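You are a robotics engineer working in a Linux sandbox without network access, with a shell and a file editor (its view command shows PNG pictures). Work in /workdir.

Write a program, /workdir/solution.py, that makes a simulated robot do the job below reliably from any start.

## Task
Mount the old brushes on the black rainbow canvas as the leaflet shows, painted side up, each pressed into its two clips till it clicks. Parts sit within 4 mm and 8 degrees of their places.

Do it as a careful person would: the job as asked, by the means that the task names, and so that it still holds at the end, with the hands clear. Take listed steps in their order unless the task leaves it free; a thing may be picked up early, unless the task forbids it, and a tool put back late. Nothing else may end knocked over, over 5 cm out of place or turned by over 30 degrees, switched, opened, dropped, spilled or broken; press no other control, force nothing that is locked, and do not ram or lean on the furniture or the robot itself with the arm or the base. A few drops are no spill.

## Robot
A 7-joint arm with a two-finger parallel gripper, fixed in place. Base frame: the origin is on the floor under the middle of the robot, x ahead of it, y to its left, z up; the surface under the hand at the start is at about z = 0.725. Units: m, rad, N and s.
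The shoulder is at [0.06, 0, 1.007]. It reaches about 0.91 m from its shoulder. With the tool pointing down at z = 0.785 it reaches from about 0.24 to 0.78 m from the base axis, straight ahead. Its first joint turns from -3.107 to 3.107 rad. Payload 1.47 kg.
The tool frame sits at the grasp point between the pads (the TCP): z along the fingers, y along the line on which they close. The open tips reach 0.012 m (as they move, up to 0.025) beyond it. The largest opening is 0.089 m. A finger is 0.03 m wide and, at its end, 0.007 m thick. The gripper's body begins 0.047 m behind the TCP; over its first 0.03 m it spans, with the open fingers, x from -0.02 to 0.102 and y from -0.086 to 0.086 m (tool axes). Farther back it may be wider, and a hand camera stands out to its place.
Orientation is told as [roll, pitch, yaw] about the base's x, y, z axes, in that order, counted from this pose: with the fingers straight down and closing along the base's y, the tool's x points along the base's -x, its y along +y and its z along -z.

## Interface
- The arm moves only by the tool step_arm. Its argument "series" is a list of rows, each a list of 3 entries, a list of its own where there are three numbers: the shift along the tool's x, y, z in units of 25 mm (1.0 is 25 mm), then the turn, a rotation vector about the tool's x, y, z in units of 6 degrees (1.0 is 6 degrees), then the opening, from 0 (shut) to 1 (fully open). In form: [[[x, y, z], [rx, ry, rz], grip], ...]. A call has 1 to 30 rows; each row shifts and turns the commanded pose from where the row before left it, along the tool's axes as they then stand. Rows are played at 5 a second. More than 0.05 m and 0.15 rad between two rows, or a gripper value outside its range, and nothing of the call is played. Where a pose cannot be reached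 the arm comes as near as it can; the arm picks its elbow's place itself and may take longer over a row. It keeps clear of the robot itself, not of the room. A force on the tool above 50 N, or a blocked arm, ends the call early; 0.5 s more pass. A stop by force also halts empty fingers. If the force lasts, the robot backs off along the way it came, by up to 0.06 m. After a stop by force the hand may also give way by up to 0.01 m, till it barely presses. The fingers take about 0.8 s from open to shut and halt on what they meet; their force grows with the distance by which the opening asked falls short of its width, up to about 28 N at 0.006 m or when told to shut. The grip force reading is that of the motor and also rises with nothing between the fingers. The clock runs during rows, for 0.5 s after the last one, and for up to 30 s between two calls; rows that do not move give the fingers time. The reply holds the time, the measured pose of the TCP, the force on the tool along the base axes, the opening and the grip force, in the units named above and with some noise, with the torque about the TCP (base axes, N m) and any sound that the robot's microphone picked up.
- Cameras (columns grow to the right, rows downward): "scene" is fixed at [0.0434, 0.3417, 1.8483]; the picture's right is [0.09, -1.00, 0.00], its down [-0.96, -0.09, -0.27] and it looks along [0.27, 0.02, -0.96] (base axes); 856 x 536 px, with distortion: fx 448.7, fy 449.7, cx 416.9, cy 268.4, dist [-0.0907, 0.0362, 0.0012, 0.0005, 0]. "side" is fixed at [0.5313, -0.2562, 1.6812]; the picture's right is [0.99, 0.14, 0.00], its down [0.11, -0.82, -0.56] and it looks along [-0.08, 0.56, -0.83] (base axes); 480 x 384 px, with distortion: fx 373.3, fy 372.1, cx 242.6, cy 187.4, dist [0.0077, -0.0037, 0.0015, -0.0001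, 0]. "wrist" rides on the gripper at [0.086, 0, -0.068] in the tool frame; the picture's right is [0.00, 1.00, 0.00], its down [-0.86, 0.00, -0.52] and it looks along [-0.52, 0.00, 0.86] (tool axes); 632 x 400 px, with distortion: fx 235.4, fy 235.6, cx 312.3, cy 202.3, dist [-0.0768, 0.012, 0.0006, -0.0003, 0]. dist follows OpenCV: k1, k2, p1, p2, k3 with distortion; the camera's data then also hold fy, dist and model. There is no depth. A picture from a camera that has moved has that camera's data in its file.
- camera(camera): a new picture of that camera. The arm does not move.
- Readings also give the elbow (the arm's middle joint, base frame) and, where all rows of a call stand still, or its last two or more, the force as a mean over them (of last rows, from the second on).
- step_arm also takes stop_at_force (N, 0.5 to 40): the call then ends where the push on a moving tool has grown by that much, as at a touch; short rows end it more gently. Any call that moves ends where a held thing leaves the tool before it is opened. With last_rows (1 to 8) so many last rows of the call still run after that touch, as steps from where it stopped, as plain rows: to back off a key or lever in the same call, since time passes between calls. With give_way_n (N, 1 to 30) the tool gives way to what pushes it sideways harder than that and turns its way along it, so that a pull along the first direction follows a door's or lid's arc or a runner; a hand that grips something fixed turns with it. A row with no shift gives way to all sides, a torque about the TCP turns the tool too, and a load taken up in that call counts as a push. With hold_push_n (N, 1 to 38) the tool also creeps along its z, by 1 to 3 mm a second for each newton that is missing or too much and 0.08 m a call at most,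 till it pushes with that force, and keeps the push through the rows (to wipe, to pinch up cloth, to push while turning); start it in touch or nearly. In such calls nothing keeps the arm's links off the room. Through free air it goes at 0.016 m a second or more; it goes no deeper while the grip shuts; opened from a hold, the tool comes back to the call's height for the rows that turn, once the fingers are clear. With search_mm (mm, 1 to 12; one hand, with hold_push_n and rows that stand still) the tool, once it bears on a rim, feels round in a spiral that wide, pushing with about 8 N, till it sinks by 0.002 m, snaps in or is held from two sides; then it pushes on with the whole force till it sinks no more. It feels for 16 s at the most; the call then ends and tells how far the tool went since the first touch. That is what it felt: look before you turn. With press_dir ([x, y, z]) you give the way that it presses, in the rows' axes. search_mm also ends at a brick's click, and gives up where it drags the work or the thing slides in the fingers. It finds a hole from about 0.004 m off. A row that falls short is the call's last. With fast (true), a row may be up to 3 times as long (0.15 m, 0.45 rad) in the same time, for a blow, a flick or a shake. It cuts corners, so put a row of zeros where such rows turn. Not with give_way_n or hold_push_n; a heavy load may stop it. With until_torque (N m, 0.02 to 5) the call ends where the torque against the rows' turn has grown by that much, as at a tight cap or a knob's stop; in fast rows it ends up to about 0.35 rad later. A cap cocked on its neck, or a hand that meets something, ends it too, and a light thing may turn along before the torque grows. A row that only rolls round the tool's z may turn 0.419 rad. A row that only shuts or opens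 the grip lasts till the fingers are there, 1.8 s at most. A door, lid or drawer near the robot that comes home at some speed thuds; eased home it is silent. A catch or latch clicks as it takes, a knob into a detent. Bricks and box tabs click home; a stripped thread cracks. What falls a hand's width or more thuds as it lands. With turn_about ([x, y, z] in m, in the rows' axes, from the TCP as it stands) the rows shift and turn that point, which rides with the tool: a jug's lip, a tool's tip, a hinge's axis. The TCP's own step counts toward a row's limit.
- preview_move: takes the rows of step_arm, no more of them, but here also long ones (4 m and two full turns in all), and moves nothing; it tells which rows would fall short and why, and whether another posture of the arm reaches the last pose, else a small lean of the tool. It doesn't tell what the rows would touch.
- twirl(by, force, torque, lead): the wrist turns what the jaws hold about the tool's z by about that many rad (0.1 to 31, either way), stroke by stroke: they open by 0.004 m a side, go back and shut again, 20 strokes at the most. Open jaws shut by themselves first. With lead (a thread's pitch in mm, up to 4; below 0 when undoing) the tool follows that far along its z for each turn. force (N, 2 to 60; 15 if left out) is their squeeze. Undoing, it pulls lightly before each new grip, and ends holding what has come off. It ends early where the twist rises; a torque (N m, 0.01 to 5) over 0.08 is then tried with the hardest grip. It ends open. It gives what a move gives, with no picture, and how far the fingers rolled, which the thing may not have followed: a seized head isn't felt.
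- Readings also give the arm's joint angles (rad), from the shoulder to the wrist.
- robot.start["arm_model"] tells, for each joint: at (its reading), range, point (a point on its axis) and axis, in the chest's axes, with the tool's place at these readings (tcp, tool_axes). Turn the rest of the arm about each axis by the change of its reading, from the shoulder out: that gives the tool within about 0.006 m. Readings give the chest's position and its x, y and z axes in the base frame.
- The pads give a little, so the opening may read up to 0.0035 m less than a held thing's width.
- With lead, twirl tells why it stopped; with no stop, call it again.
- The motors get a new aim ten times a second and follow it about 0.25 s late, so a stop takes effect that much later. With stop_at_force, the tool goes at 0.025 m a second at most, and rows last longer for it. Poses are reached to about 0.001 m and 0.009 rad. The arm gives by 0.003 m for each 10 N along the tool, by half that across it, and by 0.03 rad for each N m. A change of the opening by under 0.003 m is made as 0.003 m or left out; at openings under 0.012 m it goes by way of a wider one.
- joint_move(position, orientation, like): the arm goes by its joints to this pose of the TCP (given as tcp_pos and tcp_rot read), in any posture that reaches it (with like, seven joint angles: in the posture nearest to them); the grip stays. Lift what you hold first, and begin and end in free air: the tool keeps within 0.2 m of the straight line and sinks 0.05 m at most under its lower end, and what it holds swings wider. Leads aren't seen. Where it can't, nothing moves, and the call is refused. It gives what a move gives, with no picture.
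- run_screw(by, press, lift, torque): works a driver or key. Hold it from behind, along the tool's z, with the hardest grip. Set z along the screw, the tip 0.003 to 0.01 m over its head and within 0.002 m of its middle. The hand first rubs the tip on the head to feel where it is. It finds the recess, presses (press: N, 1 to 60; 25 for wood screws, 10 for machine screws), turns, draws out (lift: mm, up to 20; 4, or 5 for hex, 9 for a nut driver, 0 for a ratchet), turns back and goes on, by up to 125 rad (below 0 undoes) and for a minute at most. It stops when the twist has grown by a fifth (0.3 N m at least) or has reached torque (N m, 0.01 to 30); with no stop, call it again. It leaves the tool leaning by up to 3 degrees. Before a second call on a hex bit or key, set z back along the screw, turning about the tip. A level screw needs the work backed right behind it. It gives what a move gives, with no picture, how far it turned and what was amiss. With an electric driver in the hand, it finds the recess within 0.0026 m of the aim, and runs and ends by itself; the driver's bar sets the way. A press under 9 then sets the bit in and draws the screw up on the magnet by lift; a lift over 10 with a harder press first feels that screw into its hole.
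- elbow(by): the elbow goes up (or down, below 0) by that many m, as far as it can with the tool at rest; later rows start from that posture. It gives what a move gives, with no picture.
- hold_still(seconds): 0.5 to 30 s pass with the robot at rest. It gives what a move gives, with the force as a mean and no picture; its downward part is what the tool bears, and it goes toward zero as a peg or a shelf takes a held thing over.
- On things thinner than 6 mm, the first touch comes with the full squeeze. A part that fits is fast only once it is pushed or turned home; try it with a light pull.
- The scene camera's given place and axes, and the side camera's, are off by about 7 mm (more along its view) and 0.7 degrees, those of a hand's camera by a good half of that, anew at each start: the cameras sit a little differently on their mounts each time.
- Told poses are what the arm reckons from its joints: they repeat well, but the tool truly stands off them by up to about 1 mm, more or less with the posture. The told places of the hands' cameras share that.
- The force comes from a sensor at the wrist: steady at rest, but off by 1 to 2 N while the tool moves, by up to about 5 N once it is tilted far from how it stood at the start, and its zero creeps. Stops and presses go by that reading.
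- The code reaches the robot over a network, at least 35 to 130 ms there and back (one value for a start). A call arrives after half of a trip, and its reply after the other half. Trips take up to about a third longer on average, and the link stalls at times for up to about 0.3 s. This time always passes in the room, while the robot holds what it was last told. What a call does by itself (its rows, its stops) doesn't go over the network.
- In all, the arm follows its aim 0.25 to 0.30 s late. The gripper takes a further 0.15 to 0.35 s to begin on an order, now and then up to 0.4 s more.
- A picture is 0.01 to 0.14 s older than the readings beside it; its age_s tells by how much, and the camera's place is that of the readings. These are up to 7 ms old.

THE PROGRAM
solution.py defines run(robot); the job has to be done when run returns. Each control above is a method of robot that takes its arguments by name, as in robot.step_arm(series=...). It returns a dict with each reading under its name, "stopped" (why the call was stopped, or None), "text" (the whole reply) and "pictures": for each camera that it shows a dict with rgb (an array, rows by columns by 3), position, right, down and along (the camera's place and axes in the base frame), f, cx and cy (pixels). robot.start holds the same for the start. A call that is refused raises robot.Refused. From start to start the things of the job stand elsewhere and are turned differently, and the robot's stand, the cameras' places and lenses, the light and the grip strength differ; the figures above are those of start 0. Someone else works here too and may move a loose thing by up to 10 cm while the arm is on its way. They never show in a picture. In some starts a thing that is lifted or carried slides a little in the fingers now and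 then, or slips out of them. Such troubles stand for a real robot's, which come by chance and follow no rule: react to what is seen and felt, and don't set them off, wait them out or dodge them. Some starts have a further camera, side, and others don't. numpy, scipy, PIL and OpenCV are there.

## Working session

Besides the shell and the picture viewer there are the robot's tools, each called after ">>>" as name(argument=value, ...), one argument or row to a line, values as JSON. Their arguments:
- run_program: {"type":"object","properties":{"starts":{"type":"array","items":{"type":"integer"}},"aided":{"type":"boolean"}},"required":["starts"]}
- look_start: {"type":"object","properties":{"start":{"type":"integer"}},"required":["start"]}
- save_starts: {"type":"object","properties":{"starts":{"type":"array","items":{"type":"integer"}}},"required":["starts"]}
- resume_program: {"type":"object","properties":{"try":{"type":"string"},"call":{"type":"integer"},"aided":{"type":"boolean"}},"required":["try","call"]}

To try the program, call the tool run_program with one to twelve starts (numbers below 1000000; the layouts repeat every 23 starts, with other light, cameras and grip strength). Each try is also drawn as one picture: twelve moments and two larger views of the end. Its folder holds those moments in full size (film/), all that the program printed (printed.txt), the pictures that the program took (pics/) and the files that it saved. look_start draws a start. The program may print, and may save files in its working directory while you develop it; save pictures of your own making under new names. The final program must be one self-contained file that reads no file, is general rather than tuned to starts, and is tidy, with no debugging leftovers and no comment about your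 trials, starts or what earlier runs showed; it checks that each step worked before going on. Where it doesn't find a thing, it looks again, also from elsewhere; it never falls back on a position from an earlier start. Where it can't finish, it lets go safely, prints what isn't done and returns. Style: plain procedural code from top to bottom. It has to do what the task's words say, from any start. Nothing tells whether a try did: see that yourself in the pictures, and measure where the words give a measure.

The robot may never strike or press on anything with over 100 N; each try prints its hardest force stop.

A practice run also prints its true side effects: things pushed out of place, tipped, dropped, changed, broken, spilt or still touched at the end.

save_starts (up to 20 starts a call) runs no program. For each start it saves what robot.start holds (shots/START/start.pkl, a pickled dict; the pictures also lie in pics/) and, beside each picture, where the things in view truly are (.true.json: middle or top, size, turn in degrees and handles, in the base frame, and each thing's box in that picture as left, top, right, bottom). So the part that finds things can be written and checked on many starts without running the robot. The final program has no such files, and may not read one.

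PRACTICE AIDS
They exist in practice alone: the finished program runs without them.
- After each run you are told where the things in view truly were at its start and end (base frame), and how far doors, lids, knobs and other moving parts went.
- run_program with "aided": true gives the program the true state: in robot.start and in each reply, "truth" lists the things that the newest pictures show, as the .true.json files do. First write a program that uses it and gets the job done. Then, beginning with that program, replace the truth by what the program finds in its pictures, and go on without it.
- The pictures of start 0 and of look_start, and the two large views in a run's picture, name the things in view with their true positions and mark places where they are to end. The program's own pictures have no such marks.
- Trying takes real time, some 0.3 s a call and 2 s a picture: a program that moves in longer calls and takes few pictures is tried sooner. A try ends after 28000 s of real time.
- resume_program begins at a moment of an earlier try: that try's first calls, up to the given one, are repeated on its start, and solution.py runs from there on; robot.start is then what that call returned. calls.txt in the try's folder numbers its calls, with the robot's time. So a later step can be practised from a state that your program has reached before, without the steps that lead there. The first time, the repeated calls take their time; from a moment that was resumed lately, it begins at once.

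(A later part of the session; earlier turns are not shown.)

```bash
cd /workdir && ls && wc -l src/*.py && cat src/f_job.py
```

```text
__pycache__
ba0.py
cal009.pkl
clean.py
close.pkl
d22.npy
dat.py
ends.py
ex1.py
ex2.py
ex3.py
ex4.py
ex5.py
ex6.py
fin.py
geo.py
kin.py
lane.sh
lanes.pkl
lanes2.pkl
lib0.py
mc1.py
mk.sh
mkx.sh
mont.py
o1.py
o2.py
ortho0.py
par.sh
picl.py
pics
pl.sh
plotlay.py
r2.py
reach.py
rp.py
rp2.py
rp3.py
rp4.py
rp5.py
runs
short.sh
shots
solution.py
solution_021.py
solution_027.py
src
src_017
src_020
src_021
src_027
start0
sub.py
t1.py
truth.py
v1.py
v10.py
v11.py
v12.py
v13.py
v14.py
v15.py
v16.py
v17.py
v18.py
v19.py
v2.py
v20.py
v21.py
v22.py
v23.py
v24.py
v25.py
v26.py
v27.py
v28.py
v29.py
v3.py
v30.py
v31.py
v32.py
v33.py
v34.py
v35.py
v36.py
v37.py
v38.py
v39.py
v4.py
v40.py
v41.py
v42.py
v43.py
v44.py
v45.py
v46.py
v47.py
v48.py
v49.py
v5.py
v6.py
v7.py
v8.py
v9.py
x1.py
x2.py
   67 src/a_head.py
   56 src/b_cam.py
  178 src/c_canvas.py
  217 src/d_arm.py
   49 src/dev.py
  351 src/e_brush.py
   15 src/e_stub.py
  625 src/f_job.py
 1558 total
# ---------------------------------------------------------------- getting to know the table

# Camera places for looking over the table: u, v, height, heading and lean in degrees, and the fingers' opening.
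OVERVIEW = (0.0, 0.03, 0.37, 0, 13)
SURVEY = [(-0.10, -0.02, 0.23, 75, 0, 0.016), (-0.35, -0.09, 0.31, 0, 20, FULL_OPENING),
          (-0.37, 0.11, 0.32, 0, 28, FULL_OPENING), (0.37, 0.11, 0.32, 0, 28, FULL_OPENING),
          (0.35, -0.09, 0.31, 0, 20, FULL_OPENING), (0.10, -0.02, 0.23, -75, 0, 0.016)]


def begin(robot):
    """Draws the arm in and brings it into its plain posture, elbow up and wrist unwound."""
    start = robot.start
    S.robot, S.mount, S.held, S.opening, S.clicked = robot, np.zeros(6), None, 0.016, False
    S.mounted, S.loose, S.lane, S.setbacks, S.widths = [], [], None, 0, [2 * RADIUS]
    S.model = {key: np.array(start["arm_model"][key], float) for key in ("at", "point", "axis", "tcp", "tool_axes")}
    S.model["axis"] /= np.linalg.norm(S.model["axis"], axis=1, keepdims=True)
    S.chest = np.array(start["chest position"], float)
    S.shoulder = S.chest + S.model["point"][1]
    S.first_view = make_view(start["pictures"]["wrist"])
    note(start)
    S.aim = (S.place, S.axes)
    inward = S.shoulder * [1, 1, 0] + 0.38 * level(outward(S.place)) + 1.08 * UP
    play([(S.place + t * (inward - S.place), S.axes) for t in np.linspace(0, 1, 11)[1:]])
    (heading, lean), unwind = heading_and_lean(S.axes), S.joints[6]
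    play([(inward, tool_axes(heading + t * unwind, (1 - t) * lean)) for t in np.linspace(0, 1, 23)[1:]])
    straighten_arm()


def survey(overview, nudge=0.0):
    """Pictures of the whole table; a nudge shifts the camera's places, for a second look from elsewhere."""
    views = [overview]
    for u, v, height, heading, lean, opening in SURVEY:
        S.opening = opening
        views.append(look_from(u + nudge * np.sign(u), v - abs(nudge) / 2, height, heading, lean))
    return views


def list_loose(views):
    """Notes where the leaflet and the loose brushes are, and the colours of canvas and table in this light."""
    leaflet, contrast = spot_leaflet(views)
    if contrast > 0.3:
        S.leaflet = leaflet
    u, v = np.meshgrid(np.linspace(-0.2, 0.2, 41), np.linspace(0, 0.006, 4))
    S.cast = np.median(chroma(sample(views[0], on_canvas(u * 0.95, v + 0.116))[0]), (0, 1)) - np.float32([0, -0.035])
    S.table_tint = np.median(chroma(sample(views[0], on_canvas(u, v + 0.142, -0.018))[0]), (0, 1)) - S.cast
    S.loose = spot_brushes(views, range(7))
    for colour in range(7):
        if sum(lane // 2 == colour for lane in S.mounted) + sum(brush.colour == colour for brush in S.loose) < 2:
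            S.loose = spot_brushes(views, [colour], S.loose)
    DBG('leaflet', in_canvas(np.append(leaflet[:2], 0)), contrast, 'cast', S.cast, S.table_tint)
    DBG('loose', ' '.join('%d:%.2f/%.2f' % (b.colour, b.match, b.flatness) for b in sorted(S.loose, key=lambda b: b.colour)))


def find_canvas():
    """Finds the canvas, learns how the hand camera sits, and looks over the table."""
    views = [make_view(picture, False) for name, picture in S.robot.start["pictures"].items() if name != "wrist"]
    first = outward(S.place)
    for swing in (0, -0.6, 0.6):
        heading = np.clip(first + swing, -0.9, 1.4)
        move(S.shoulder * [1, 1, 0] + 0.36 * level(heading) + 1.09 * UP, tool_axes(heading, 0.3 * level(heading)))
        guesses = sorted((spot_canvas(view) for view in views + [look()]), key=lambda guess: -guess[1])
        for guess, match in guesses[:2]:
            ahead = in_canvas(S.shoulder, guess)
            if match < 0.6 or not (-0.7 < ahead[1] < -0.2 and abs(ahead[0]) < 0.4):
                continue
            S.room, S.leaflet = guess, np.append(on_canvas(0, 0.15, canvas=guess)[:2], guess[2])
            overview = look_from(*OVERVIEW)
            S.canvas, match = spot_canvas(overview)
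            S.canvas, share = fit_canvas([overview], S.canvas, [0.024, 0.016, 0.01])
            if match > 0.7 and np.linalg.norm(S.canvas[:2] - guess[:2]) < 0.15:
                S.room, S.leaflet = S.canvas, np.append(on_canvas(0, 0.15)[:2], S.canvas[2])
                views = survey(overview)
                S.canvas, share = fit_canvas(views, S.canvas, [0.022, 0.016, 0.01, 0.006, 0.003, 0.003], True)
                DBG('canvas', S.canvas, share, S.mount * 1000)
                if share > 0.6:
                    S.room = S.canvas
                    list_loose(views)
                    return
                S.mount = np.zeros(6)
        views = [make_view(S.robot.camera(camera="scene")["pictures"]["scene"], False)]
    raise GiveUp("The canvas was not found.")


def follow_canvas(views):
    """Follows the canvas in new pictures. Tells whether it is still about where it was."""
    free = [lane for lane in range(LANES) if lane not in S.mounted and lane != S.lane]
    canvas, share = fit_canvas(views, S.canvas, (0.005, 0.003), free_lanes=free)
    DBG('track', (canvas - S.canvas) * 1000, pegs_seen(views, canvas), share)
    if share < 0.5 or not pegs_agree(views, canvas):
        return False
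    S.canvas = canvas
    return True


def overview_canvas():
    """Takes a picture from high up and finds the canvas in it anew, if need be from elsewhere. Gives the picture."""
    S.opening, last = 0.016 if S.held is None else 0.0, S.canvas
    for aside in (0.0, -0.1, 0.1):
        view = look_from(OVERVIEW[0] + aside, *OVERVIEW[1:])
        if follow_canvas([view]):
            return view
        S.canvas = fit_canvas([view], spot_canvas(view)[0], [0.024, 0.016, 0.01, 0.007])[0]
        if follow_canvas([view]) and np.all(np.abs(in_canvas(on_canvas(0, 0), S.room)) < 0.2):
            return view
        S.canvas = last
    raise GiveUp("The canvas is no longer to be found on the table.")


# ---------------------------------------------------------------- taking a brush

GRIP_DEPTH = 0.0045  # how far the fingertips reach below a handle's axis
WIDE, NARROW = 0.021, 0.017  # openings with which the fingers go down round a handle


def middle_offset(lane):
    """Distance from a seated brush's handle tip to the point midway between its clips."""
    return PEG_V[lane] - TIP_TO_PEG - CLIP_V[lane] + CLIP_GAP / 2


def grip_pose(brush, offset, pitch=0.0, roll=0.0):
    """Tool pose for a grip that far from the handle's tip, with the camera over the handle."""
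    point = brush.tip - brush.axis * offset
    heading = bearing(brush.axis)
    axes = tool_axes(heading, np.arcsin(brush.axis[2]) * level(heading)) @ turn([roll, 0, 0]) @ turn([0, pitch, 0])
    wound = winding(point, axes)
    axes = axes @ turn([0, 0, wound - np.clip(wound, -2.96, 2.96)])
    place = point - (FINGER_END - GRIP_DEPTH + 0.012 * abs(np.sin(pitch))) * axes[:, 2]
    return place - max(TABLE_Z - lowest_finger(place, axes, 2 * RADIUS), 0) / -axes[2, 2] * axes[:, 2], axes


def lowest_finger(place, axes, opening):
    return place[2] + FINGER_END * axes[2, 2] - 0.015 * abs(axes[2, 0]) - (opening / 2 + 0.007) * abs(axes[2, 1])


def bite(lane, offset, pitch, roll):
    """How far the upper finger of a leaning hand reaches down the side of a brush that lies on the table."""
    from_corner = np.linspace(0.002, 0.03, 15)
    wide, thick = half_width(lane, offset + np.copysign(1, pitch) * (0.015 - from_corner))
    edge = from_corner * abs(np.sin(pitch)) + (0.008 + 2 * wide) * abs(np.sin(roll))
    return (RADIUS + 0.414 * thick - edge)[wide > wide.max() - 0.0003].max()


def grip_sites(lane, clutter, tried):
    """Places for the fingers along a brush, with their costs. All of them miss the clips when the brush is laid."""
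    middle, sites = middle_offset(lane), []
    offsets = [(middle, 0), (middle - 0.008, 2), (middle + 0.008, 2), (middle + 0.051, 26 if HEAD_WIDTH[lane] else 14)]
    offsets += [(offset, 12 + 200 * (middle - 0.051 - offset)) for offset in np.arange(middle - 0.051, 0.014, -0.012)]
    for offset, cost in offsets:
        for aside, opening, extra in ((0, WIDE, 6 * len(tried)), (0, NARROW, 3), (-0.0025, NARROW, 9), (0.0025, NARROW, 9)):
            blocked = 0
            if clutter is not None:
                across = np.abs(np.arange(-24, 25) * 0.001 - aside) - opening / 2
                rows = clutter[int(offset * 1000) + 4:int(offset * 1000) + 37]
                under = rows[:, (across > -0.0005) & (across < 0.008) & (np.abs(np.arange(-24, 25)) > 8)]
                blocked = np.sqrt(under.mean())
            for old in tried:
                extra += 25 * np.exp(-abs(offset - old.offset) / 0.03) + 12 * (offset == old.offset and aside == old.aside)
            sites.append(SimpleNamespace(offset=offset, aside=aside, opening=opening, blocked=blocked, cost=cost + extra))
    clearest = min(site.blocked for site in sites)
    for site in sites:
        site.cost += 120 * max(site.blocked - clearest - 0.12, 0)
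    return sorted(sites, key=lambda site: site.cost)


def lean_for(brush, lane, offset):
    """The least lean with which the arm can grip a brush at an offset and lay it in its lane: cost, pitch and roll."""
    leans = [(20 * abs(pitch) + 35 * abs(roll), pitch, roll)
             for pitch in np.radians([0, 6, -6, 12, -12, 18, -18, 24]) for roll in np.radians(np.arange(-26, 27, 2))]
    if (brush.tip - brush.axis * offset)[2] < TABLE_Z + RADIUS + 0.003:
        leans = [(cost + 1.5e6 * max(0.0055 - bite(lane, offset, *lean), 0) ** 2, *lean)
                 for cost, *lean in leans if bite(lane, offset, *lean) > 0]
    best = (np.inf, 0.0, 0.0)
    for cost, pitch, roll in sorted(leans):
        if cost >= best[0]:
            break
        place, axes = grip_pose(brush, offset, pitch, roll)
        gap = pose_gap(place, axes)
        gap = min(gap, pose_gap(place - 0.05 * axes[:, 2], axes)) if gap > 0 else gap
        cost += 1200 * max(0.02 - gap, 0)
        if gap > 0 and cost < best[0] and pose_gap(*grip_pose(lane_brush(lane), offset, pitch)) > 0:
            best = (cost, pitch, roll)
    return best


def plan_grip(brush, lane, clutter=None, tried=()):
    """The most upright grip that the arm can take with room to spare, or None."""
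    best, leans = None, {}
    for site in grip_sites(lane, clutter, tried):
        if best and site.cost >= best.cost:
            break
        if site.offset not in leans:
            leans[site.offset] = lean_for(brush, lane, site.offset)
        cost, site.pitch, site.roll = leans[site.offset]
        site.cost += cost + 100 * abs(site.roll) * (site.opening == WIDE) * (brush.tip[2] < REST_Z - 0.006)
        if site.cost < (best.cost if best else np.inf):
            best = site
    return best


def draw_in(brush, lane):
    """Sweeps a brush that lies too far off for a good grip sideways along the table, with the fingers parted behind it."""
    middle, away = brush.tip - brush.axis * LENGTH[lane] / 2, level(bearing(brush.axis) + np.pi / 2)
    away *= np.sign(away @ (middle - S.shoulder))
    behind = np.append((middle + 0.035 * away)[:2], TABLE_Z)
    if np.linalg.norm((middle - S.shoulder)[:2]) < 0.7 or leaflet_gap(behind[None])[0] < 0.04:
        return
    for way in (0.03, 0.05, 0.07, 0.09):
        grip = plan_grip(SimpleNamespace(tip=brush.tip - way * away, axis=brush.axis), lane)
        if grip and grip.cost < 35:
            break
    for lean in np.arange(0.2, 1.05, 0.1):
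        axes, stroke = tool_axes(bearing(away), lean * away), (way + 0.029 - 0.008 * np.tan(lean)) * away
        place = behind - axes @ [-0.015, 0, FINGER_END]
        if min(pose_gap(spot, axes) for spot in (place + 0.04 * UP, place - 0.006 * UP, place - stroke)) > 0.005:
            S.opening = 0.05
            DBG('draw in', way, lean, middle)
            if travel(place + 0.04 * UP, axes) and feel_down(place - 0.006 * UP, axes) and S.place[2] < place[2] + 0.003:
                DBG('on table', (S.place - place) * 1000)
                move(S.place + 0.001 * UP)
                move(S.aim[0] - stroke, step=0.005, stop_at_force=4)
                DBG('swept', (S.place - place) * 1000, S.force)
            move(S.aim[0] + 0.01 * away, step=0.005)
            move(S.aim[0] + 0.05 * UP, step=0.02)
            return


def side_view_pose(pose):
    """A tool pose with room for the hand from which the camera sees a whole brush from one side, or None."""
    options, across = [], level(pose[3] + np.pi / 2)
    for spin in (0, 0.6, -0.6, 1.57, -1.57, 2.5, -2.5, 3.14):
        ahead = level(pose[3] + spin)
        for height, lean, forth in ((0.17, 0, 0.08), (0.17, 0.3, 0.06), (0.22, 0, 0.08), (0.22, 0.3, 0.04), (0.2, 0.6, 0),
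                                    (0.2, 0.7, -0.07), (0.2, 0.9, -0.14)):
            axes = tool_axes(pose[3] + spin, lean * ahead)
            for aside in (0.1, -0.1, 0.07, -0.07, 0.15, -0.15):
                place = pose[:3] + forth * np.cos(spin) * level(pose[3]) + aside * across + height * UP - axes @ CAMERA_AT
                far, hidden = np.linalg.norm((place - S.shoulder)[:2]), 1 - sight_of(view_from(place, axes), pose)
                cost = 0.4 * abs(spin) + lean + 8 * height + 12 * abs(abs(aside) - 0.1) + 2 * abs(far - 0.45) + 8 * hidden
                options.append((cost + (abs(winding(place, axes)) > 2.8), len(options), place, axes))
    return next(((place, axes) for _, _, place, axes in sorted(options) if pose_gap(place, axes) > 0.025), None)


def look_down(brush, grip):
    """A picture of a brush from above its grip pose, with the camera as near over its tip as there is room."""
    place, axes = grip_pose(brush, grip.offset, grip.pitch, grip.roll)
    ahead = (brush.tip - place) @ axes[:, 0] - CAMERA_AT[0] + 0.004
    S.opening = 0.045
    for forth in (ahead, ahead - 0.015, ahead * 0.5, 0):
        spot = place + axes @ [forth, 0, -0.05]
        spot[2] = max(spot[2], place[2] + 0.045)
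        if pose_gap(spot, axes) > 0.012 and abs(winding(spot, axes) - winding(place, axes)) < 1:
            break
    travel(spot, axes)
    return look()


def suits(lane, flat):
< truncated lines 374-394 >
...ss(fits)
    if suits(lane, found.flatness) < -0.07 and not only_one:
        return None
    grip = plan_grip(as_brush(fits[lane][0], lane), lane)
    if grip is None:
        draw_in(as_brush(fits[lane][0], lane), lane)
        return None
    TAG('hover', lane)
    views = [side, look_down(as_brush(fits[lane][0], lane), grip)]
    fits = {kind: see_in_depth(views, kind, fit[0]) for kind, fit in fits.items()}
    found.flatness, (pose, match) = flatness(fits), fits[lane]
    DBG('hover', match, found.flatness, PERR(pose, lane), right_way_round(views, lane, pose))
    if right_way_round(views, lane, pose) < -0.1:
        pose, match = see_in_depth(views, lane, pose * [1, 1, 1, 1, -1] + [0, 0, 0, np.pi, 0])
    if match < least_match or is_mounted(pose) or (suits(lane, found.flatness) < 0.012 and not only_one):
        return None
    return as_brush(pose, lane), clutter_beside(views[1], as_brush(pose, lane), lane)


def seek(lane, least_match, twins):
    """Examines the loose brushes of a lane's colour, the likeliest first. Gives the first that suits, or None.

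    It passes over those that lie where the colour's other brush is known to be."""
    same = [brush for brush in S.loose if brush.colour == lane // 2]
    wanted = [brush for brush in same if not any(same_bar(brush.pose, twin.pose) for twin in twins)]
    for found in sorted(wanted, key=lambda brush: -suits(lane, brush.flatness) - min(brush.match, 0.5))[:3]:
        sight = examine(found, lane, least_match, lane ^ 1 in S.mounted or len(wanted) < len(same))
        if sight:
            S.loose = [brush for brush in S.loose if brush is not found]
            return sight
    return None


def close_on(brush, grip):
    """Feels its way down round a brush and shuts the fingers. Tells whether they hold something of its size."""
    place, axes = grip_pose(brush, grip.offset, grip.pitch, grip.roll)
    place = place + grip.aside * level(bearing(brush.axis) - np.pi / 2)
    S.opening = grip.opening
    if not travel(place - 0.03 * axes[:, 2], axes):
        return False
    free_force = S.force
    feel_down(place, axes)
    short = (place - S.place) @ axes[:, 2]
    DBG('down', 'short', short * 1000, 'low', (lowest_finger(S.place, S.axes, S.opening) - TABLE_Z) * 1000, 'err', (S.place - place) @ axes * 1000, S.force, S.joints)
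    if short > 0.003:
        return False
    if lowest_finger(place, axes, grip.opening) < TABLE_Z + 0.0005:
        play([(place + 0.0025 * axes[:, 2], axes)], in_touch=True)
    set_opening(0.0)
    DBG('shut', S.width, S.force, (S.place - place) @ axes * 1000)
    u, v, height = in_canvas(place)
    over_canvas = abs(u) < HALF_U + 0.02 and abs(v) < HALF_V + 0.02 and height > FINGER_END - 0.003
    return 0.006 < S.width < 0.024 and not (over_canvas and held_fast(free_force))


def take(brush, clutter, lane, tried):
    """Grips a brush where the fingers have room, and lifts it. Gives the grip, or None."""
    for _ in range(4):
        grip = plan_grip(brush, lane, clutter, tried)
        DBG('grip', grip)
        if grip is None or (len(tried) == 2 and abs(grip.roll) > 0.3 and brush.tip[2] < REST_Z):
            tried += [grip] if grip else []
            draw_in(brush, lane)
            return None
        tried.append(grip)
        if close_on(brush, grip):
            S.held = (np.array([brush.tip, brush.tip - brush.axis * LENGTH[lane]]) - S.place) @ S.axes * [1, 0, 1]
            TAG('shut', lane)
            grip.view = look()
            if len(tried) < 4 and not gripped_as_seen(grip.view, lane):
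                let_go()
                return None
            if abs(S.width - 2 * RADIUS) < 0.0006:
                S.widths.append(S.width)
            rise(max(CARRY_Z - brush.tip[2] + brush.axis[2] * grip.offset, 0.04))
            return grip if still_held() else None
        shut = S.opening == 0
        set_opening(grip.opening)
        rise(0.04)
        if shut:
            return None
    return None


def still_held():
    if S.width < 0.005:
        S.held = None
    return S.held is not None


# ---------------------------------------------------------------- mounting a brush

def hold_pose(brush, roll):
    """Tool pose that puts the held brush where the given one lies."""
    along = unit(S.held[0] - S.held[1])
    axes = tool_axes(bearing(brush.axis)) @ turn([roll, 0, 0]) @ turn([0, np.arctan2(along[2], along[0]), 0])
    return brush.tip - axes @ S.held[0], axes


def let_go():
    set_opening(max(S.width, 2 * RADIUS) + 0.0045)
    S.held = None
    rise(0.035)


def put_back(grip):
    """Lays the held brush back where it was taken."""
    place, axes = grip.view.tool
    travel(place - 0.06 * axes[:, 2], axes, CARRY_Z + 0.04)
    for _ in range(3):
        if not feel_down(place, axes, 0.002):
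            break
    let_go()


def lower(place, axes):
    """Lowers the held brush onto the lips of its clips. Gives how far above them something stopped it."""
    near = place - 0.0025 * axes[:, 2]
    for _ in range(2):
        if not feel_down(near, axes, 0.004):
            play([(place, axes)] * 2, in_touch=True)
            break
    DBG('laid', _, (S.place - place) @ axes * 1000, S.force, S.width, S.joints)
    return (place - S.place) @ axes[:, 2]


def lay(lane, grip):
    """Carries the held brush to its lane, lays it on the lips of its clips and lets go. Tells whether it got there."""
    roll = np.clip(grip.roll / 2, -0.14, 0.14)
    for attempt in range(3):
        place, axes = hold_pose(lane_brush(lane), roll)
        ahead = canvas_axes()[1]
        spot = place + 0.05 * UP + (0.105 - (place + axes @ CAMERA_AT - on_canvas(0, 0)) @ ahead) * ahead
        arrived = travel(spot, axes @ turn([0, max(0.0, 0.14 - grip.pitch), 0]), CARRY_Z + FINGER_END - GRIP_DEPTH)
        if not still_held():
            return False
        TAG('carry', lane)
        view = look()
        if arrived and (follow_canvas([view]) or attempt):
            break
        overview_canvas()
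    held = slide_in_hand(grip.view, view) if arrived else None
    if held is not None:
        S.held, S.clicked = held, False
        place, axes = hold_pose(lane_brush(lane), roll)
        move(place - 0.02 * axes[:, 2], axes, 0.02)
        if not still_held():
            return False
        if lower(place, axes) < 0.009:
            let_go()
            return True
    put_back(grip)
    return False


def inspect(lane, least_speckle=0.009):
    """Looks at a lane from both sides. Gives the brush's roll and how far it is short of its peg.

    Gives None if no brush lies there with its speckled handle toward the peg."""
    for attempt in range(2):
        axes, views = tool_axes(S.canvas[2] + np.pi / 2, 0.2 * canvas_axes()[1]), []
        S.opening = 0.0
        for side in (-1, 1):
            travel(on_canvas(LANE_U[lane] + side * 0.125, PEG_V[lane], 0.135) - axes @ CAMERA_AT, axes, CANVAS_Z + 0.095)
            TAG('lane', lane)
            views.append(look())
        if follow_canvas(views) or attempt:
            roll, short, match = read_lane(views, lane)
            speckle = np.mean([(end_looks(view, lane, lane_pose(lane), 1, np.mean) or [0.02])[0] for view in views])
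            DBG('inspect', np.degrees(roll), short * 1000, match, speckle)
            return (roll, short) if match > 0.83 and (speckle > least_speckle or abs(roll) > 1.7) else None
        overview_canvas()


def lane_grip(lane, lean, lift=0.0, along=0.0):
    return grip_pose(lane_brush(lane, SEAT_HEIGHT + 0.001 + lift), middle_offset(lane) - along, 0.0, lean)


def close_in_lane(lane, lean, along=0.0):
    """Shuts the fingers on the brush that lies in a lane.

    Gives the force reading from free air, or None if they hold nothing."""
    place, axes = lane_grip(lane, lean, along=along)
    S.opening = 0.0185
    if travel(place - 0.03 * axes[:, 2], axes):
        free_force = S.force
        feel_down(place, axes)
        if (place - S.place) @ axes[:, 2] < 0.003:
            set_opening(0.0)
        DBG('lane grip', lean, along, S.width, (S.place - place) @ axes * 1000)
        if 0.009 < S.width < 0.0145:
            return free_force
    return None


def on_edge(lane):
    """Tells from its width between upright fingers whether the eight-sided handle lies on an edge instead of a face."""
    wider = close_in_lane(lane, 0.0) is not None and S.width > np.median(S.widths) + 0.00055
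    let_go()
    return wider


def regrip(lane, first_lean, last_lean, shift=0.0):
    """Takes the brush off its clips' lips, rolls it by leaning the hand, shifts it toward the peg and lays it back."""
    start = -np.clip(shift, -0.007, 0.007)
    free_force = close_in_lane(lane, first_lean, start)
    if free_force is not None and not S.clicked:
        S.clicked = held_fast(free_force)
    if free_force is not None and not S.clicked:
        DBG('regrip', first_lean, last_lean, shift)
        steps = np.linspace([start, first_lean], [start + shift, last_lean], 7)
        play([lane_grip(lane, lean, 0.005, along) for along, lean in steps])
        lower(*lane_grip(lane, last_lean, 0.0, start + shift))
    let_go()
    return free_force is not None


def set_right(lane, steps, shift):
    """Rolls the brush to the right by so many of its handle's eight faces, and shifts it toward the peg."""
    leans = [(0.0, 0.58)] * steps + [(0.0, 0.0)] if steps >= 0 else [(0.56, 0.0)] * -steps
    return all(S.clicked or regrip(lane, *pair, shift if k == 0 else 0.0) for k, pair in enumerate(leans))


def press(lane):
    """Presses the brush down between its clips with the shut fingertips, until it clicks or clearly won't."""
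    axes = tool_axes(S.canvas[2] + np.pi / 2)
    top = on_canvas(LANE_U[lane], CLIP_V[lane] - CLIP_GAP / 2, SEAT_HEIGHT + 0.001 + RADIUS + FINGER_END)
    S.opening = 0.0
    if not travel(top + 0.02 * UP, axes):
        return
    free_force, aim = S.force, top + 0.002 * UP
    play(poses_between(S.aim, (aim, axes), 0.006) + [(aim, axes)] * 2)
    rest, push = S.force, np.zeros(3)
    touched_early = rest[2] >= free_force[2] + 2.5
    while not (S.clicked or touched_early) and push[2] < 41 and aim[2] > top[2] - 0.034 and S.place[2] > top[2] - 0.005:
        down = 0.005 if push[2] < 2 else 0.0025 if push[2] < 33 else 0.0012
        # The arm gives outward under load, so the aim is drawn inward as it sinks, and away from any side force.
        inward = 0.46 * min(down, max(top[2] - aim[2] + down, 0))
        aim = aim - down * UP - inward * level(outward(top)) + 0.0001 * push * [1, 1, 0]
        if not play([(aim, axes)], in_touch=True):
            break
        push, before = S.force - rest, push[2]
        if push[2] < 0.4 * before - 2:
            break
        DBG('  press', (aim - top) * 1000, (S.place - top) * 1000, push, S.clicked)
    play(poses_between(S.aim, (top + 0.002 * UP, axes), 0.008) + [(top + 0.03 * UP, axes)])
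    DBG('pressed', S.clicked, push[2], rest - free_force)


def seat(lane):
    """Sets the brush that lies in a lane right and presses it home. Tells whether it clicked."""
    corrections, presses, pressed = 0, 0, False
    while not S.clicked and presses < 3 and corrections < 6:
        state = inspect(lane, 0.015 if presses else 0.009)
        if state is None:
            return False
        roll, short = state
        rolled = abs(roll) > np.radians((20, 20, 27, 55, 55, 55)[corrections] - 8 * pressed)
        if rolled or ((pressed or abs(roll) > np.radians(6)) and on_edge(lane)):
            steps = int(-np.copysign(max(round(abs(roll) / (np.pi / 4)), 1), roll))
        elif pressed or abs(short) > 0.0017 + 0.0007 * corrections:
            steps = 0
        else:
            press(lane)
            presses, pressed = presses + 1, True
            continue
        corrections, pressed = corrections + 1, False
        if not set_right(lane, steps, short if abs(short) > 0.0007 else 0.0):
            return False
    return S.clicked


def mount(lane):
    """Fetches a lane's brush and mounts it. Looks over the table again whenever the brush isn't where it was seen."""
    S.lane, tried, twins = lane, [], []
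    for attempt in range(5):
        if abs(S.joints[2]) > 0.9:
            go_home()
        S.clicked = False
        sight = seek(lane, 0.47 - 0.04 * attempt, twins)
        grip = sight and take(*sight, lane, tried)
        if grip:
            tried = []
            if not twins and lane ^ 1 not in S.mounted:
                twins = [brush for brush in S.loose if brush.colour == lane // 2 and brush.match > 0.42][:1]
            if lay(lane, grip) and seat(lane):
                return True
        elif S.clicked and inspect(lane):
            return True
        S.setbacks += 1
        if S.setbacks > 20:
            raise GiveUp("Too much has gone wrong to go on safely.")
        TAG('survey', lane)
        list_loose(survey(overview_canvas(), 0.03 * (attempt % 3 - 1) * (attempt > 0)))
    return False


def seen_mounted(view, lane):
    """Tells whether a picture shows a handle, brighter than the canvas, along the line through a lane's clips."""
    along = np.linspace(CLIP_V[lane] - CLIP_GAP, PEG_V[lane] - 0.045, 30)
    u, v = np.meshgrid(LANE_U[lane] + np.array([-0.003, 0, 0.003]), along)
    handle = sample(view, on_canvas(u, v, SEAT_HEIGHT))[0].max(-1)
    margin = sample(view, on_canvas(u, HALF_V - 0.005))[0].max(-1)
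    DBG('final', lane, np.median(handle.min(1)) / np.median(margin))
    return np.median(handle.min(1)) > 1.4 * np.median(margin)


def put_down():
    """Sets what the fingers hold down gently on whatever is below, and lets go."""
    if S.held is not None:
        feel_down(np.append(S.aim[0][:2], TABLE_Z + FINGER_END + 0.002), S.aim[1])
        let_go()


def mount_all():
    """Goes through the lanes in the leaflet's order, checks them in a picture and returns to those that are left."""
    for first_round in (True, False, False):
        failed = None
        for lane in range(LANES):
            # Rolling a brush takes room on its right, so the lane beside a failed one waits for the next round.
            if lane in S.mounted or (first_round and failed == lane - 1):
                continue
            if mount(lane):
                S.mounted.append(lane)
            else:
                failed = lane
            DBG('LANE', lane, lane in S.mounted)
        TAG('end', -1)
        view = overview_canvas()
        S.mounted = [lane for lane in S.mounted if seen_mounted(view, lane)]
        if len(S.mounted) == LANES:
            break


def run(robot):
    try:
        begin(robot)
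        find_canvas()
        mount_all()
        go_home()
    except (GiveUp, robot.Refused) as trouble:
        print("Stopped:", trouble)
        S.aim = (S.place, S.axes)
        put_down()
    for lane in range(LANES):
        if lane not in S.mounted:
            kind = "flat" if HEAD_WIDTH[lane] else "pointed"
            print(f"Not done: the {kind} {COLOURS[lane // 2]} brush is not in its clips.")
```

```bash
cd /workdir && sed -n 212,240p src/f_job.py && cat src/a_head.py src/d_arm.py && cat x1.py mkx.sh src/dev.py
```

```text
        axes, stroke = tool_axes(bearing(away), lean * away), (way + 0.029 - 0.008 * np.tan(lean)) * away
        place = behind - axes @ [-0.015, 0, FINGER_END]
        if min(pose_gap(spot, axes) for spot in (place + 0.04 * UP, place - 0.006 * UP, place - stroke)) > 0.005:
            S.opening = 0.05
            DBG('draw in', way, lean, middle)
            if travel(place + 0.04 * UP, axes) and feel_down(place - 0.006 * UP, axes) and S.place[2] < place[2] + 0.003:
                DBG('on table', (S.place - place) * 1000)
                move(S.place + 0.001 * UP)
                move(S.aim[0] - stroke, step=0.005, stop_at_force=4)
                DBG('swept', (S.place - place) * 1000, S.force)
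            move(S.aim[0] + 0.01 * away, step=0.005)
            move(S.aim[0] + 0.05 * UP, step=0.02)
            return


def side_view_pose(pose):
    """A tool pose with room for the hand from which the camera sees a whole brush from one side, or None."""
    options, across = [], level(pose[3] + np.pi / 2)
    for spin in (0, 0.6, -0.6, 1.57, -1.57, 2.5, -2.5, 3.14):
        ahead = level(pose[3] + spin)
        for height, lean, forth in ((0.17, 0, 0.08), (0.17, 0.3, 0.06), (0.22, 0, 0.08), (0.22, 0.3, 0.04), (0.2, 0.6, 0),
                                    (0.2, 0.7, -0.07), (0.2, 0.9, -0.14)):
            axes = tool_axes(pose[3] + spin, lean * ahead)
            for aside in (0.1, -0.1, 0.07, -0.07, 0.15, -0.15):
                place = pose[:3] + forth * np.cos(spin) * level(pose[3]) + aside * across + height * UP - axes @ CAMERA_AT
                far, hidden = np.linalg.norm((place - S.shoulder)[:2]), 1 - sight_of(view_from(place, axes), pose)
                cost = 0.4 * abs(spin) + lean + 8 * height + 12 * abs(abs(aside) - 0.1) + 2 * abs(far - 0.45) + 8 * hidden
                options.append((cost + (abs(winding(place, axes)) > 2.8), len(options), place, axes))
    return next(((place, axes) for _, _, place, axes in sorted(options) if pose_gap(place, axes) > 0.025), None)
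"""Mounts the fourteen painted brushes in their clips on the rainbow canvas, lane by lane.

The hand camera finds the canvas and the loose brushes. Each brush is looked at from close by, gripped, laid on the
lips of its clips, checked for place and roll, and pressed home until the clips are heard to click.
"""
from types import SimpleNamespace

import cv2
import numpy as np
from scipy.optimize import least_squares
from scipy.spatial.transform import Rotation

# Sizes of the kit, in m. Canvas axes: u to the right along the paint, v from the paint to the pegs.
TABLE_Z = 0.725
CANVAS_Z = REST_Z = TABLE_Z + 0.018
HALF_U, HALF_V = 0.202, 0.126
LANES = 14
LANE_PITCH = 0.027
LANE_U = (np.arange(LANES) - 6.5) * LANE_PITCH
PEG_V = np.array([103, 99.25, 94.5, 78.75, 90.25, 95, 98.75, 96, 83.5, 83.75, 113.75, 91, 105.5, 86]) / 1000
CLIP_V = np.array([26.75, 27.5, 25.5, 21.5, 23, 20.25, 29.5, 28, 23.5, 27.5, 28.5, 25.25, 25.25, 24.75]) / 1000
CLIP_GAP = 0.058
PEG_HEIGHT = 0.020
SEAT_HEIGHT = 0.014
TIP_TO_PEG = 0.0059
RADIUS = 0.006
PAINT_SKEW = 0.13  # rad by which a handle's paint is off its upper face

# The leaflet's order: two lanes for each colour; a head width of 0 stands for a pointed brush.
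COLOURS = ["green", "yellow", "orange", "red", "pink", "purple", "blue"]
LENGTH = np.array([195, 194, 188, 180, 190, 194, 188, 191, 179, 179, 207, 184, 203, 180]) / 1000
HEAD_WIDTH = np.array([20, 0, 22, 0, 0, 19, 20, 0, 18, 0, 0, 23, 0, 19]) / 1000
PAINT_RGB = np.array([[150, 205, 70], [235, 225, 70], [230, 140, 55], [215, 55, 55],
                      [230, 120, 180], [170, 75, 190], [55, 125, 210]], float)

UP = np.array([0.0, 0.0, 1.0])
S = SimpleNamespace()  # what is known of the robot and of the table


class GiveUp(Exception):
    """The job can't go on safely."""


def unit(a):
    return np.asarray(a, float) / np.linalg.norm(a)


def wrap(angle):
    return (angle + np.pi) % (2 * np.pi) - np.pi


def turn(vector):
    return cv2.Rodrigues(np.asarray(vector, float))[0]


def turn_vector(matrix):
    return Rotation.from_matrix(matrix).as_rotvec()


def level(angle):
    return np.array([np.cos(angle), np.sin(angle), 0.0])


def bearing(a):
    return np.arctan2(a[1], a[0])


# ---------------------------------------------------------------- arm

FULL_OPENING = 0.089
FINGER_END = 0.0245
CAMERA_AT = np.array([0.086, 0, -0.068])
CAMERA_AXES = np.array([[0, 1, 0], [-0.857, 0, -0.515], [-0.515, 0, 0.857]]).T
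CARRY_Z = CANVAS_Z + 0.085
# Balls [x, y, z, radius] in tool axes that cover the camera, the gripper's body and the wrist.
HAND = np.array([[x, y, z, 0.002] for x in (0.06, 0.105) for y in (-0.023, 0.023) for z in (-0.047, -0.095)]
                + [[0, y, z, 0.025] for y in (-0.045, 0.045) for z in (-0.06, -0.1)]
                + [[0.05, 0, -0.125, 0.03], [0, 0, -0.15, 0.055], [0, 0, -0.2, 0.05], [0, 0, -0.25, 0.055]])


def tool_axes(heading, lean=(0, 0, 0)):
    """Tool with the camera toward heading, and the fingers swung from straight down by the level vector lean."""
    return turn(np.cross(lean, UP)) @ np.array([level(heading), level(heading - np.pi / 2), -UP]).T


def heading_and_lean(axes):
    flat = axes[:, 2] * [1, 1, 0]
    lean = flat * np.arctan2(np.linalg.norm(flat), -axes[2, 2]) / (np.linalg.norm(flat) + 1e-12)
    return bearing(turn(np.cross(lean, UP)).T @ axes[:, 0]), lean


def outward(place):
    return bearing(place - S.shoulder)


def winding(place, axes):
    """How far the wrist is turned from having the camera on the side away from the robot."""
    return wrap(heading_and_lean(axes)[0] - outward(place))


def forward(joints):
    model, spin, shift, axes, points = S.model, np.eye(3), S.chest, [], []
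    for axis, point, angle in zip(model["axis"], model["point"], joints - model["at"]):
        axes.append(spin @ axis)
        points.append(spin @ point + shift)
        spin = spin @ turn(axis * angle)
        shift = points[-1] - spin @ point
    return spin @ model["tcp"] + shift, spin @ model["tool_axes"].T, np.array(axes), np.array(points)


def plain_joints(place, axes):
    """Joint angles for a pose with the elbow up, or None if the pose is too near the arm's limits."""
    joints, free = np.array([outward(place), 0.4, 0, 1.8, 0, 0.9, -winding(place, axes)]), [0, 1, 3, 4, 5, 6]
    for _ in range(25):
        at, turned, joint_axes, points = forward(joints)
        error = np.append(place - at, 0.3 * cv2.Rodrigues(axes @ turned.T)[0])
        if np.linalg.norm(error) < 2e-4:
            inside = 0.62 < joints[3] < 3.1 and joints[5] > 0.22 and abs(joints[4]) < 1.5 and abs(joints[6]) < 3.02
            return joints if inside else None
        jacobian = np.vstack([np.cross(joint_axes, at - points).T, 0.3 * joint_axes.T])[:, free]
        change = jacobian.T @ np.linalg.solve(jacobian @ jacobian.T + 1e-5 * np.eye(6), error)
        joints[free] += change * min(1, 0.5 / np.abs(change).max())
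    return None


def hand_gap(place, axes):
    """Clearance of the hand and of what it holds."""
    balls = HAND if S.held is None else np.vstack([HAND, np.column_stack([S.held, [0.008, 0.008]])])
    points = place + balls[:, :3] @ axes.T
    return min((room_gap(points) - balls[:, 3]).min(), (points[:len(HAND), 2] - HAND[:, 3]).min() - CANVAS_Z - 0.012)


def pose_gap(place, axes):
    """Clearance of hand and wrist in a pose; below zero if it can't be taken."""
    if np.linalg.norm(place - 0.247 * axes[:, 2] - S.shoulder) > 0.725:
        return -1.0
    joints = plain_joints(place, axes)
    return -1.0 if joints is None else min(hand_gap(place, axes), room_gap(forward(joints)[3][5:6])[0] - 0.085)


def poses_between(start, goal, step=0.045):
    """Poses along a straight line; the wrist turns the way that keeps it off its end stops."""
    (heading, lean), (_, goal_lean) = heading_and_lean(start[1]), heading_and_lean(goal[1])
    spin = winding(*goal) - winding(*start) + wrap(outward(goal[0]) - outward(start[0]))
    count = max(np.linalg.norm(goal[0] - start[0]) / step, np.hypot(spin, np.linalg.norm(goal_lean - lean)) / 0.125, 1)
    return [(start[0] + t * (goal[0] - start[0]), tool_axes(heading + t * spin, lean + t * (goal_lean - lean)))
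            for t in np.linspace(0, 1, int(np.ceil(count)) + 1)[1:]]


def note(reply):
    S.place = np.array(reply["tcp_pos"], float)
    S.axes = Rotation.from_euler("xyz", reply["tcp_rot"]).as_matrix() @ np.diag([-1.0, 1.0, -1.0])
    S.force, S.width = np.array(reply["ft_force"], float), reply["gripper_width"]
    S.joints = np.array(reply["joint angles"], float)
    S.clicked |= any(line.startswith("heard") and ("snap" in line or "click" in line) for line in reply["text"].splitlines())


def play(poses, in_touch=False, **options):
    """Sends the tool through the poses. Tells whether it got through without a stop."""
    for first in range(0, len(poses), 30):
        rows = []
        for place, axes in poses[first:first + 30]:
            shift, spin = (place - S.aim[0]) @ S.aim[1], turn_vector(S.aim[1].T @ axes)
            rows.append([(shift / 0.025).tolist(), (spin / np.radians(6)).tolist(), float(S.opening / FULL_OPENING)])
            S.aim = (place, axes)
        reply = S.robot.step_arm(series=rows, **options)
        note(reply)
        if reply["stopped"] or (not in_touch and np.linalg.norm(S.place - S.aim[0]) > 0.006):
            S.aim = (S.place, S.axes)
            return False
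    if not in_touch:
        S.aim = (S.aim[0] + 0.25 * (S.place - S.aim[0]), S.aim[1] @ turn(0.25 * turn_vector(S.aim[1].T @ S.axes)))
    return True


def move(place, axes=None, step=0.045, **options):
    return play(poses_between(S.aim, (place, S.aim[1] if axes is None else axes), step), **options)


def set_opening(opening):
    S.opening = opening
    play([S.aim], in_touch=True)


def feel_down(place, axes, slow=0.01):
    """Goes to a pose, gently over the last stretch, and stops at a touch. Tells whether it touched."""
    near = (place - slow * axes[:, 2], axes)
    poses = poses_between(S.aim, near, 0.005) + poses_between(near, (place, axes), 0.002)
    return not play(poses, in_touch=True, stop_at_force=4)


def detour(pose):
    """A pose over the canvas's middle row, level with the given one, where the hand can turn freely."""
    u, v, _ = in_canvas(pose[0], S.room)
    place = on_canvas(np.clip(u, -0.42, 0.42), np.clip(v, -0.04, 0.0), pose[0][2] - CANVAS_Z, S.room)
    wound = np.clip(winding(*pose) + wrap(outward(pose[0]) - outward(place)), -2.8, 2.8)
    return place, tool_axes(outward(place) + wound, 0.5 * heading_and_lean(pose[1])[1])


def travel(place, axes, above=0.0):
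    """Goes to a pose by a way that keeps clear of the leaflet and, between its ends, above a given height.

    Tells whether it got there; if not, it rises."""
    start, goal = [(spot + max(above - spot[2], 0) * UP, turned) for spot, turned in (S.aim, (place, axes))]
    wanted = min(0.025, hand_gap(*start) - 0.002, hand_gap(*goal) - 0.002)
    ways = []
    for stops in ([], [detour(start)], [detour(goal)], [detour(start), detour(goal)]):
        stops = [start] + stops + [goal]
        poses = [pose for a, b in zip(stops, stops[1:]) for pose in poses_between(a, b)]
        radius = [np.linalg.norm((pose[0] - S.shoulder)[:2]) for pose in [start] + poses]
        too_near_base = min(0.27, radius[0], radius[-1]) - 0.005 - min(radius)
        lack = max(wanted - min(hand_gap(*pose) for pose in poses), too_near_base, 0)
        ways.append((lack + 0.0002 * len(stops), poses))
        if lack == 0:
            break
    up = poses_between(S.aim, start, 0.025) if above > S.aim[0][2] else []
    down = poses_between(goal, (place, axes), 0.025) if above > place[2] else []
    if play(up + min(ways, key=lambda way: way[0])[1] + down + [(place, axes)]):
        return True
    move(S.aim[0] + 0.04 * UP, step=0.01)
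    return False


def straighten_arm():
    """Swings the elbow back over the hand, which must stand high in free air."""
    joints = plain_joints(*S.aim)
    if joints is not None and abs(S.joints[2]) > 0.3:
        orientation = Rotation.from_matrix(S.aim[1] @ np.diag([-1.0, 1.0, -1.0])).as_euler("xyz")
        try:
            note(S.robot.joint_move(position=S.aim[0].tolist(), orientation=orientation.tolist(), like=joints.tolist()))
        except S.robot.Refused:
            note(S.robot.elbow(by=0.3))
        S.aim = (S.place, S.axes)


def go_home():
    """Parks the hand high above the table's front, with the arm in its plain posture."""
    heading = outward(on_canvas(0, 0, canvas=S.room))
    travel(S.shoulder * [1, 1, 0] + 0.38 * level(heading) + 1.05 * UP, tool_axes(heading))
    straighten_arm()


def rise(by):
    """Draws the hand up along its fingers, as far as the arm reaches."""
    return move(S.aim[0] - by * S.aim[1][:, 2], step=0.02)


def held_fast(free_force):
    """Tries what the fingers have shut on with a light pull. Tells whether it resists, and then eases off again."""
    grip = S.aim
    play([(S.place + 0.004 * UP, grip[1])] * 4, in_touch=True)
    DBG('  pull', free_force, S.force)
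    if S.force[2] > free_force[2] - 2.5:
        return False
    play([grip] * 2, in_touch=True)
    return True


def look():
    view = make_view(S.robot.camera(camera="wrist")["pictures"]["wrist"], True, S.width)
    view.tool = (S.place, S.axes)
    return view


def view_from(place, axes):
    """The geometry of the view that the hand camera would have in a pose, with the fingers shut."""
    view = SimpleNamespace(**vars(S.first_view))
    view.place, view.axes, view.opening = place + axes @ CAMERA_AT, axes @ CAMERA_AXES, 0.0
    return view


def look_from(u, v, height, heading, lean):
    """Takes a picture from a place over the canvas's frame, or from the nearest one that the arm can take."""
    heading = S.room[2] + np.pi / 2 + np.radians(heading)
    axes = tool_axes(heading, np.radians(lean) * level(heading))
    place = on_canvas(u, v, height, S.room) - axes @ CAMERA_AT
    middle = S.shoulder * [1, 1, 0] + 0.4 * level(outward(place)) + place[2] * UP
    for share in np.linspace(0, 1, 21):
        if pose_gap(place + share * (middle - place), axes) > 0.03:
            break
    travel(place + share * (middle - place), axes)
    return look()


def run(robot):
    restart(robot)
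    lane=S.lane=1; S.mounted=[k for k in range(14) if k!=lane]; S.clicked=False
    DBG('STATE',inspect(lane))
    for opening in (0.0185,0.016):
        for lean in (0.35,-0.35,0.42,-0.42,0.49,-0.49):
            place, axes = lane_grip(lane, lean)
            S.opening=opening
            travel(place-0.03*axes[:,2],axes); f0=S.force
            t=feel_down(place,axes)
            DBG('TRY',opening,lean,t,'short',(place-S.place)@axes*1000,S.force-f0)
            rise(0.035)
    for pair in ((0.39,-0.39),(0.39,-0.39),(0.39,-0.39),(-0.39,0.39),(-0.39,0.39),(0.35,-0.35),(0.35,-0.35)):
        ok=regrip(lane,*pair)
        st=inspect(lane)
        DBG('STATE',pair,ok,S.clicked,st and (np.degrees(st[0]),st[1]*1000))
#!/bin/bash
# mkx.sh experiment.py : dev build whose job is the experiment, for resume_program
cd /workdir
python - "$1" <<'P'
import sys,glob,pickle,numpy as np
st=pickle.load(open(sorted(glob.glob('shots/*/start.pkl'))[0],'rb'))
text=''.join(open('src/%s.py'%n).read() for n in 'a_head b_cam c_canvas d_arm e_brush f_job'.split())
model={k:np.array(v).tolist() for k,v in st['arm_model'].items() if k in ("at","point","axis","tcp","tool_axes")}
text+='''
def restart(robot):
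    r=robot.hold_still(seconds=0.5)
    r['arm_model']=%r
    r['pictures']={c:robot.r.camera(camera=c)['pictures'][c] for c in ('scene','wrist')}
    robot.start=r
    begin(robot); find_canvas()
'''%model+open(sys.argv[1]).read()+open('src/dev.py').read()
open('solution.py','w').write(text)
P
python -m py_compile solution.py


# ---- development only
import pickle, time, traceback
np.set_printoptions(precision=3, suppress=True, linewidth=220)
NAMES = [('flat ' if HEAD_WIDTH[i] else 'pointed ') + COLOURS[i // 2] + ' brush' for i in range(14)]
D = SimpleNamespace(log=[], tag=('survey', -1), truth={}, last=None, calls=0)
OUT = []
def DBG(*a): OUT.append(' '.join(map(str, ('[%d %.0f]' % (D.calls, D.last['t'] if D.last else 0), *[round(float(x), 4) if isinstance(x, (float, np.floating)) else x for x in a]))).replace('\n', ' ').replace('np.float64', '').replace('namespace', ''))
def TAG(*a): D.tag = a
def TRUE_CANVAS():
    t = D.truth['black rainbow canvas']; return np.array([*t['centre'][:2], np.radians(t['yaw'])])
def PERR(pose, lane):
    t = D.truth.get(NAMES[lane])
    if not t: return ''
    d = pose[:3] - t['centre']; h = level(pose[3])
    return 'err %s z%.4f p%.1f t%d' % ((np.array([d @ h, d @ np.cross(UP, h), d[2]]) * 1000).round(1), pose[2], np.degrees(pose[4]), t['tilt'])
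class Rec:
    def __init__(s, robot): s.r = robot; s.start = robot.start; s.Refused = robot.Refused; s.upd(robot.start, 'start')
    def upd(s, r, what):
        for t in r.get('truth') or []:
            old = D.truth.get(t['name']); D.truth[t['name']] = t
            if old and 'rest' not in t['name'] and t['name'] != (NAMES[D.tag[1]] if D.tag[0] in ('shut', 'carry', 'lane') else '') and np.linalg.norm(np.array(old['centre']) - t['centre']) > 0.0045:
                DBG('MOVED', t['name'], old['centre'], t['centre'], old['yaw'], t['yaw'], D.tag)
    def __getattr__(s, name):
        def f(**kw):
            r = getattr(s.r, name)(**kw); D.calls += 1
            if name == 'camera':
                s.upd(r, name)
                D.log.append(dict(tag=D.tag, cam=kw['camera'], pic=r['pictures'][kw['camera']], truth=r.get('truth'), known=dict(D.truth), width=S.width, place=S.place, axes=S.axes, held=S.held, canvas=getattr(S, 'canvas', None), mount=S.mount, call=D.calls))
                if D.tag[0] in ('carry', 'lane', 'shut') and r.get('truth'):
                    t = D.truth[NAMES[D.tag[1]]]
                    if S.held is not None: DBG('  truth in hand', D.tag[0], ((np.array(t['centre']) - S.place) @ S.axes - S.held.mean(0)) * 1000, t['tilt'])
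                    else: DBG('  truth in lane', (in_canvas(np.array(t['centre']), TRUE_CANVAS()) - [LANE_U[D.tag[1]], PEG_V[D.tag[1]] - 0.0053 - LENGTH[D.tag[1]] / 2, SEAT_HEIGHT]) * 1000, t['yaw'] - D.truth['black rainbow canvas']['yaw'], t['tilt'])
            else:
                if 't' in r: D.last = r
                extra = [l for l in r['text'].splitlines() if not l.startswith(('chest', 'elbow:', 'joint a', 't:', 'tcp', 'ft_', 'moment', 'grip', 'stops so', 'joints allow', 'mean force'))]
                if name != 'step_arm' or extra or r['stopped']: DBG('  >', name, str(r['stopped'])[:70], extra, r.get('joint angles'))
                elif not kw.get('stop_at_force') and len(kw['series']) > 1 and np.linalg.norm(np.array(r['tcp_pos']) - S.aim[0]) > 0.003: DBG('  > OFF', (np.array(r['tcp_pos']) - S.aim[0]) * 1000, r['joint angles'], r['ft_force'])
            return r
        return f
_run = run
def run(robot):
    t0 = time.process_time()
    try: _run(Rec(robot))
    except Exception: print(traceback.format_exc())
    pickle.dump(D.log, open('log.pkl', 'wb'))
    DBG('cpu', time.process_time() - t0, 'pictures', len(D.log))
    open('dbg.txt', 'w').write('\n'.join(OUT) + '\n')
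```

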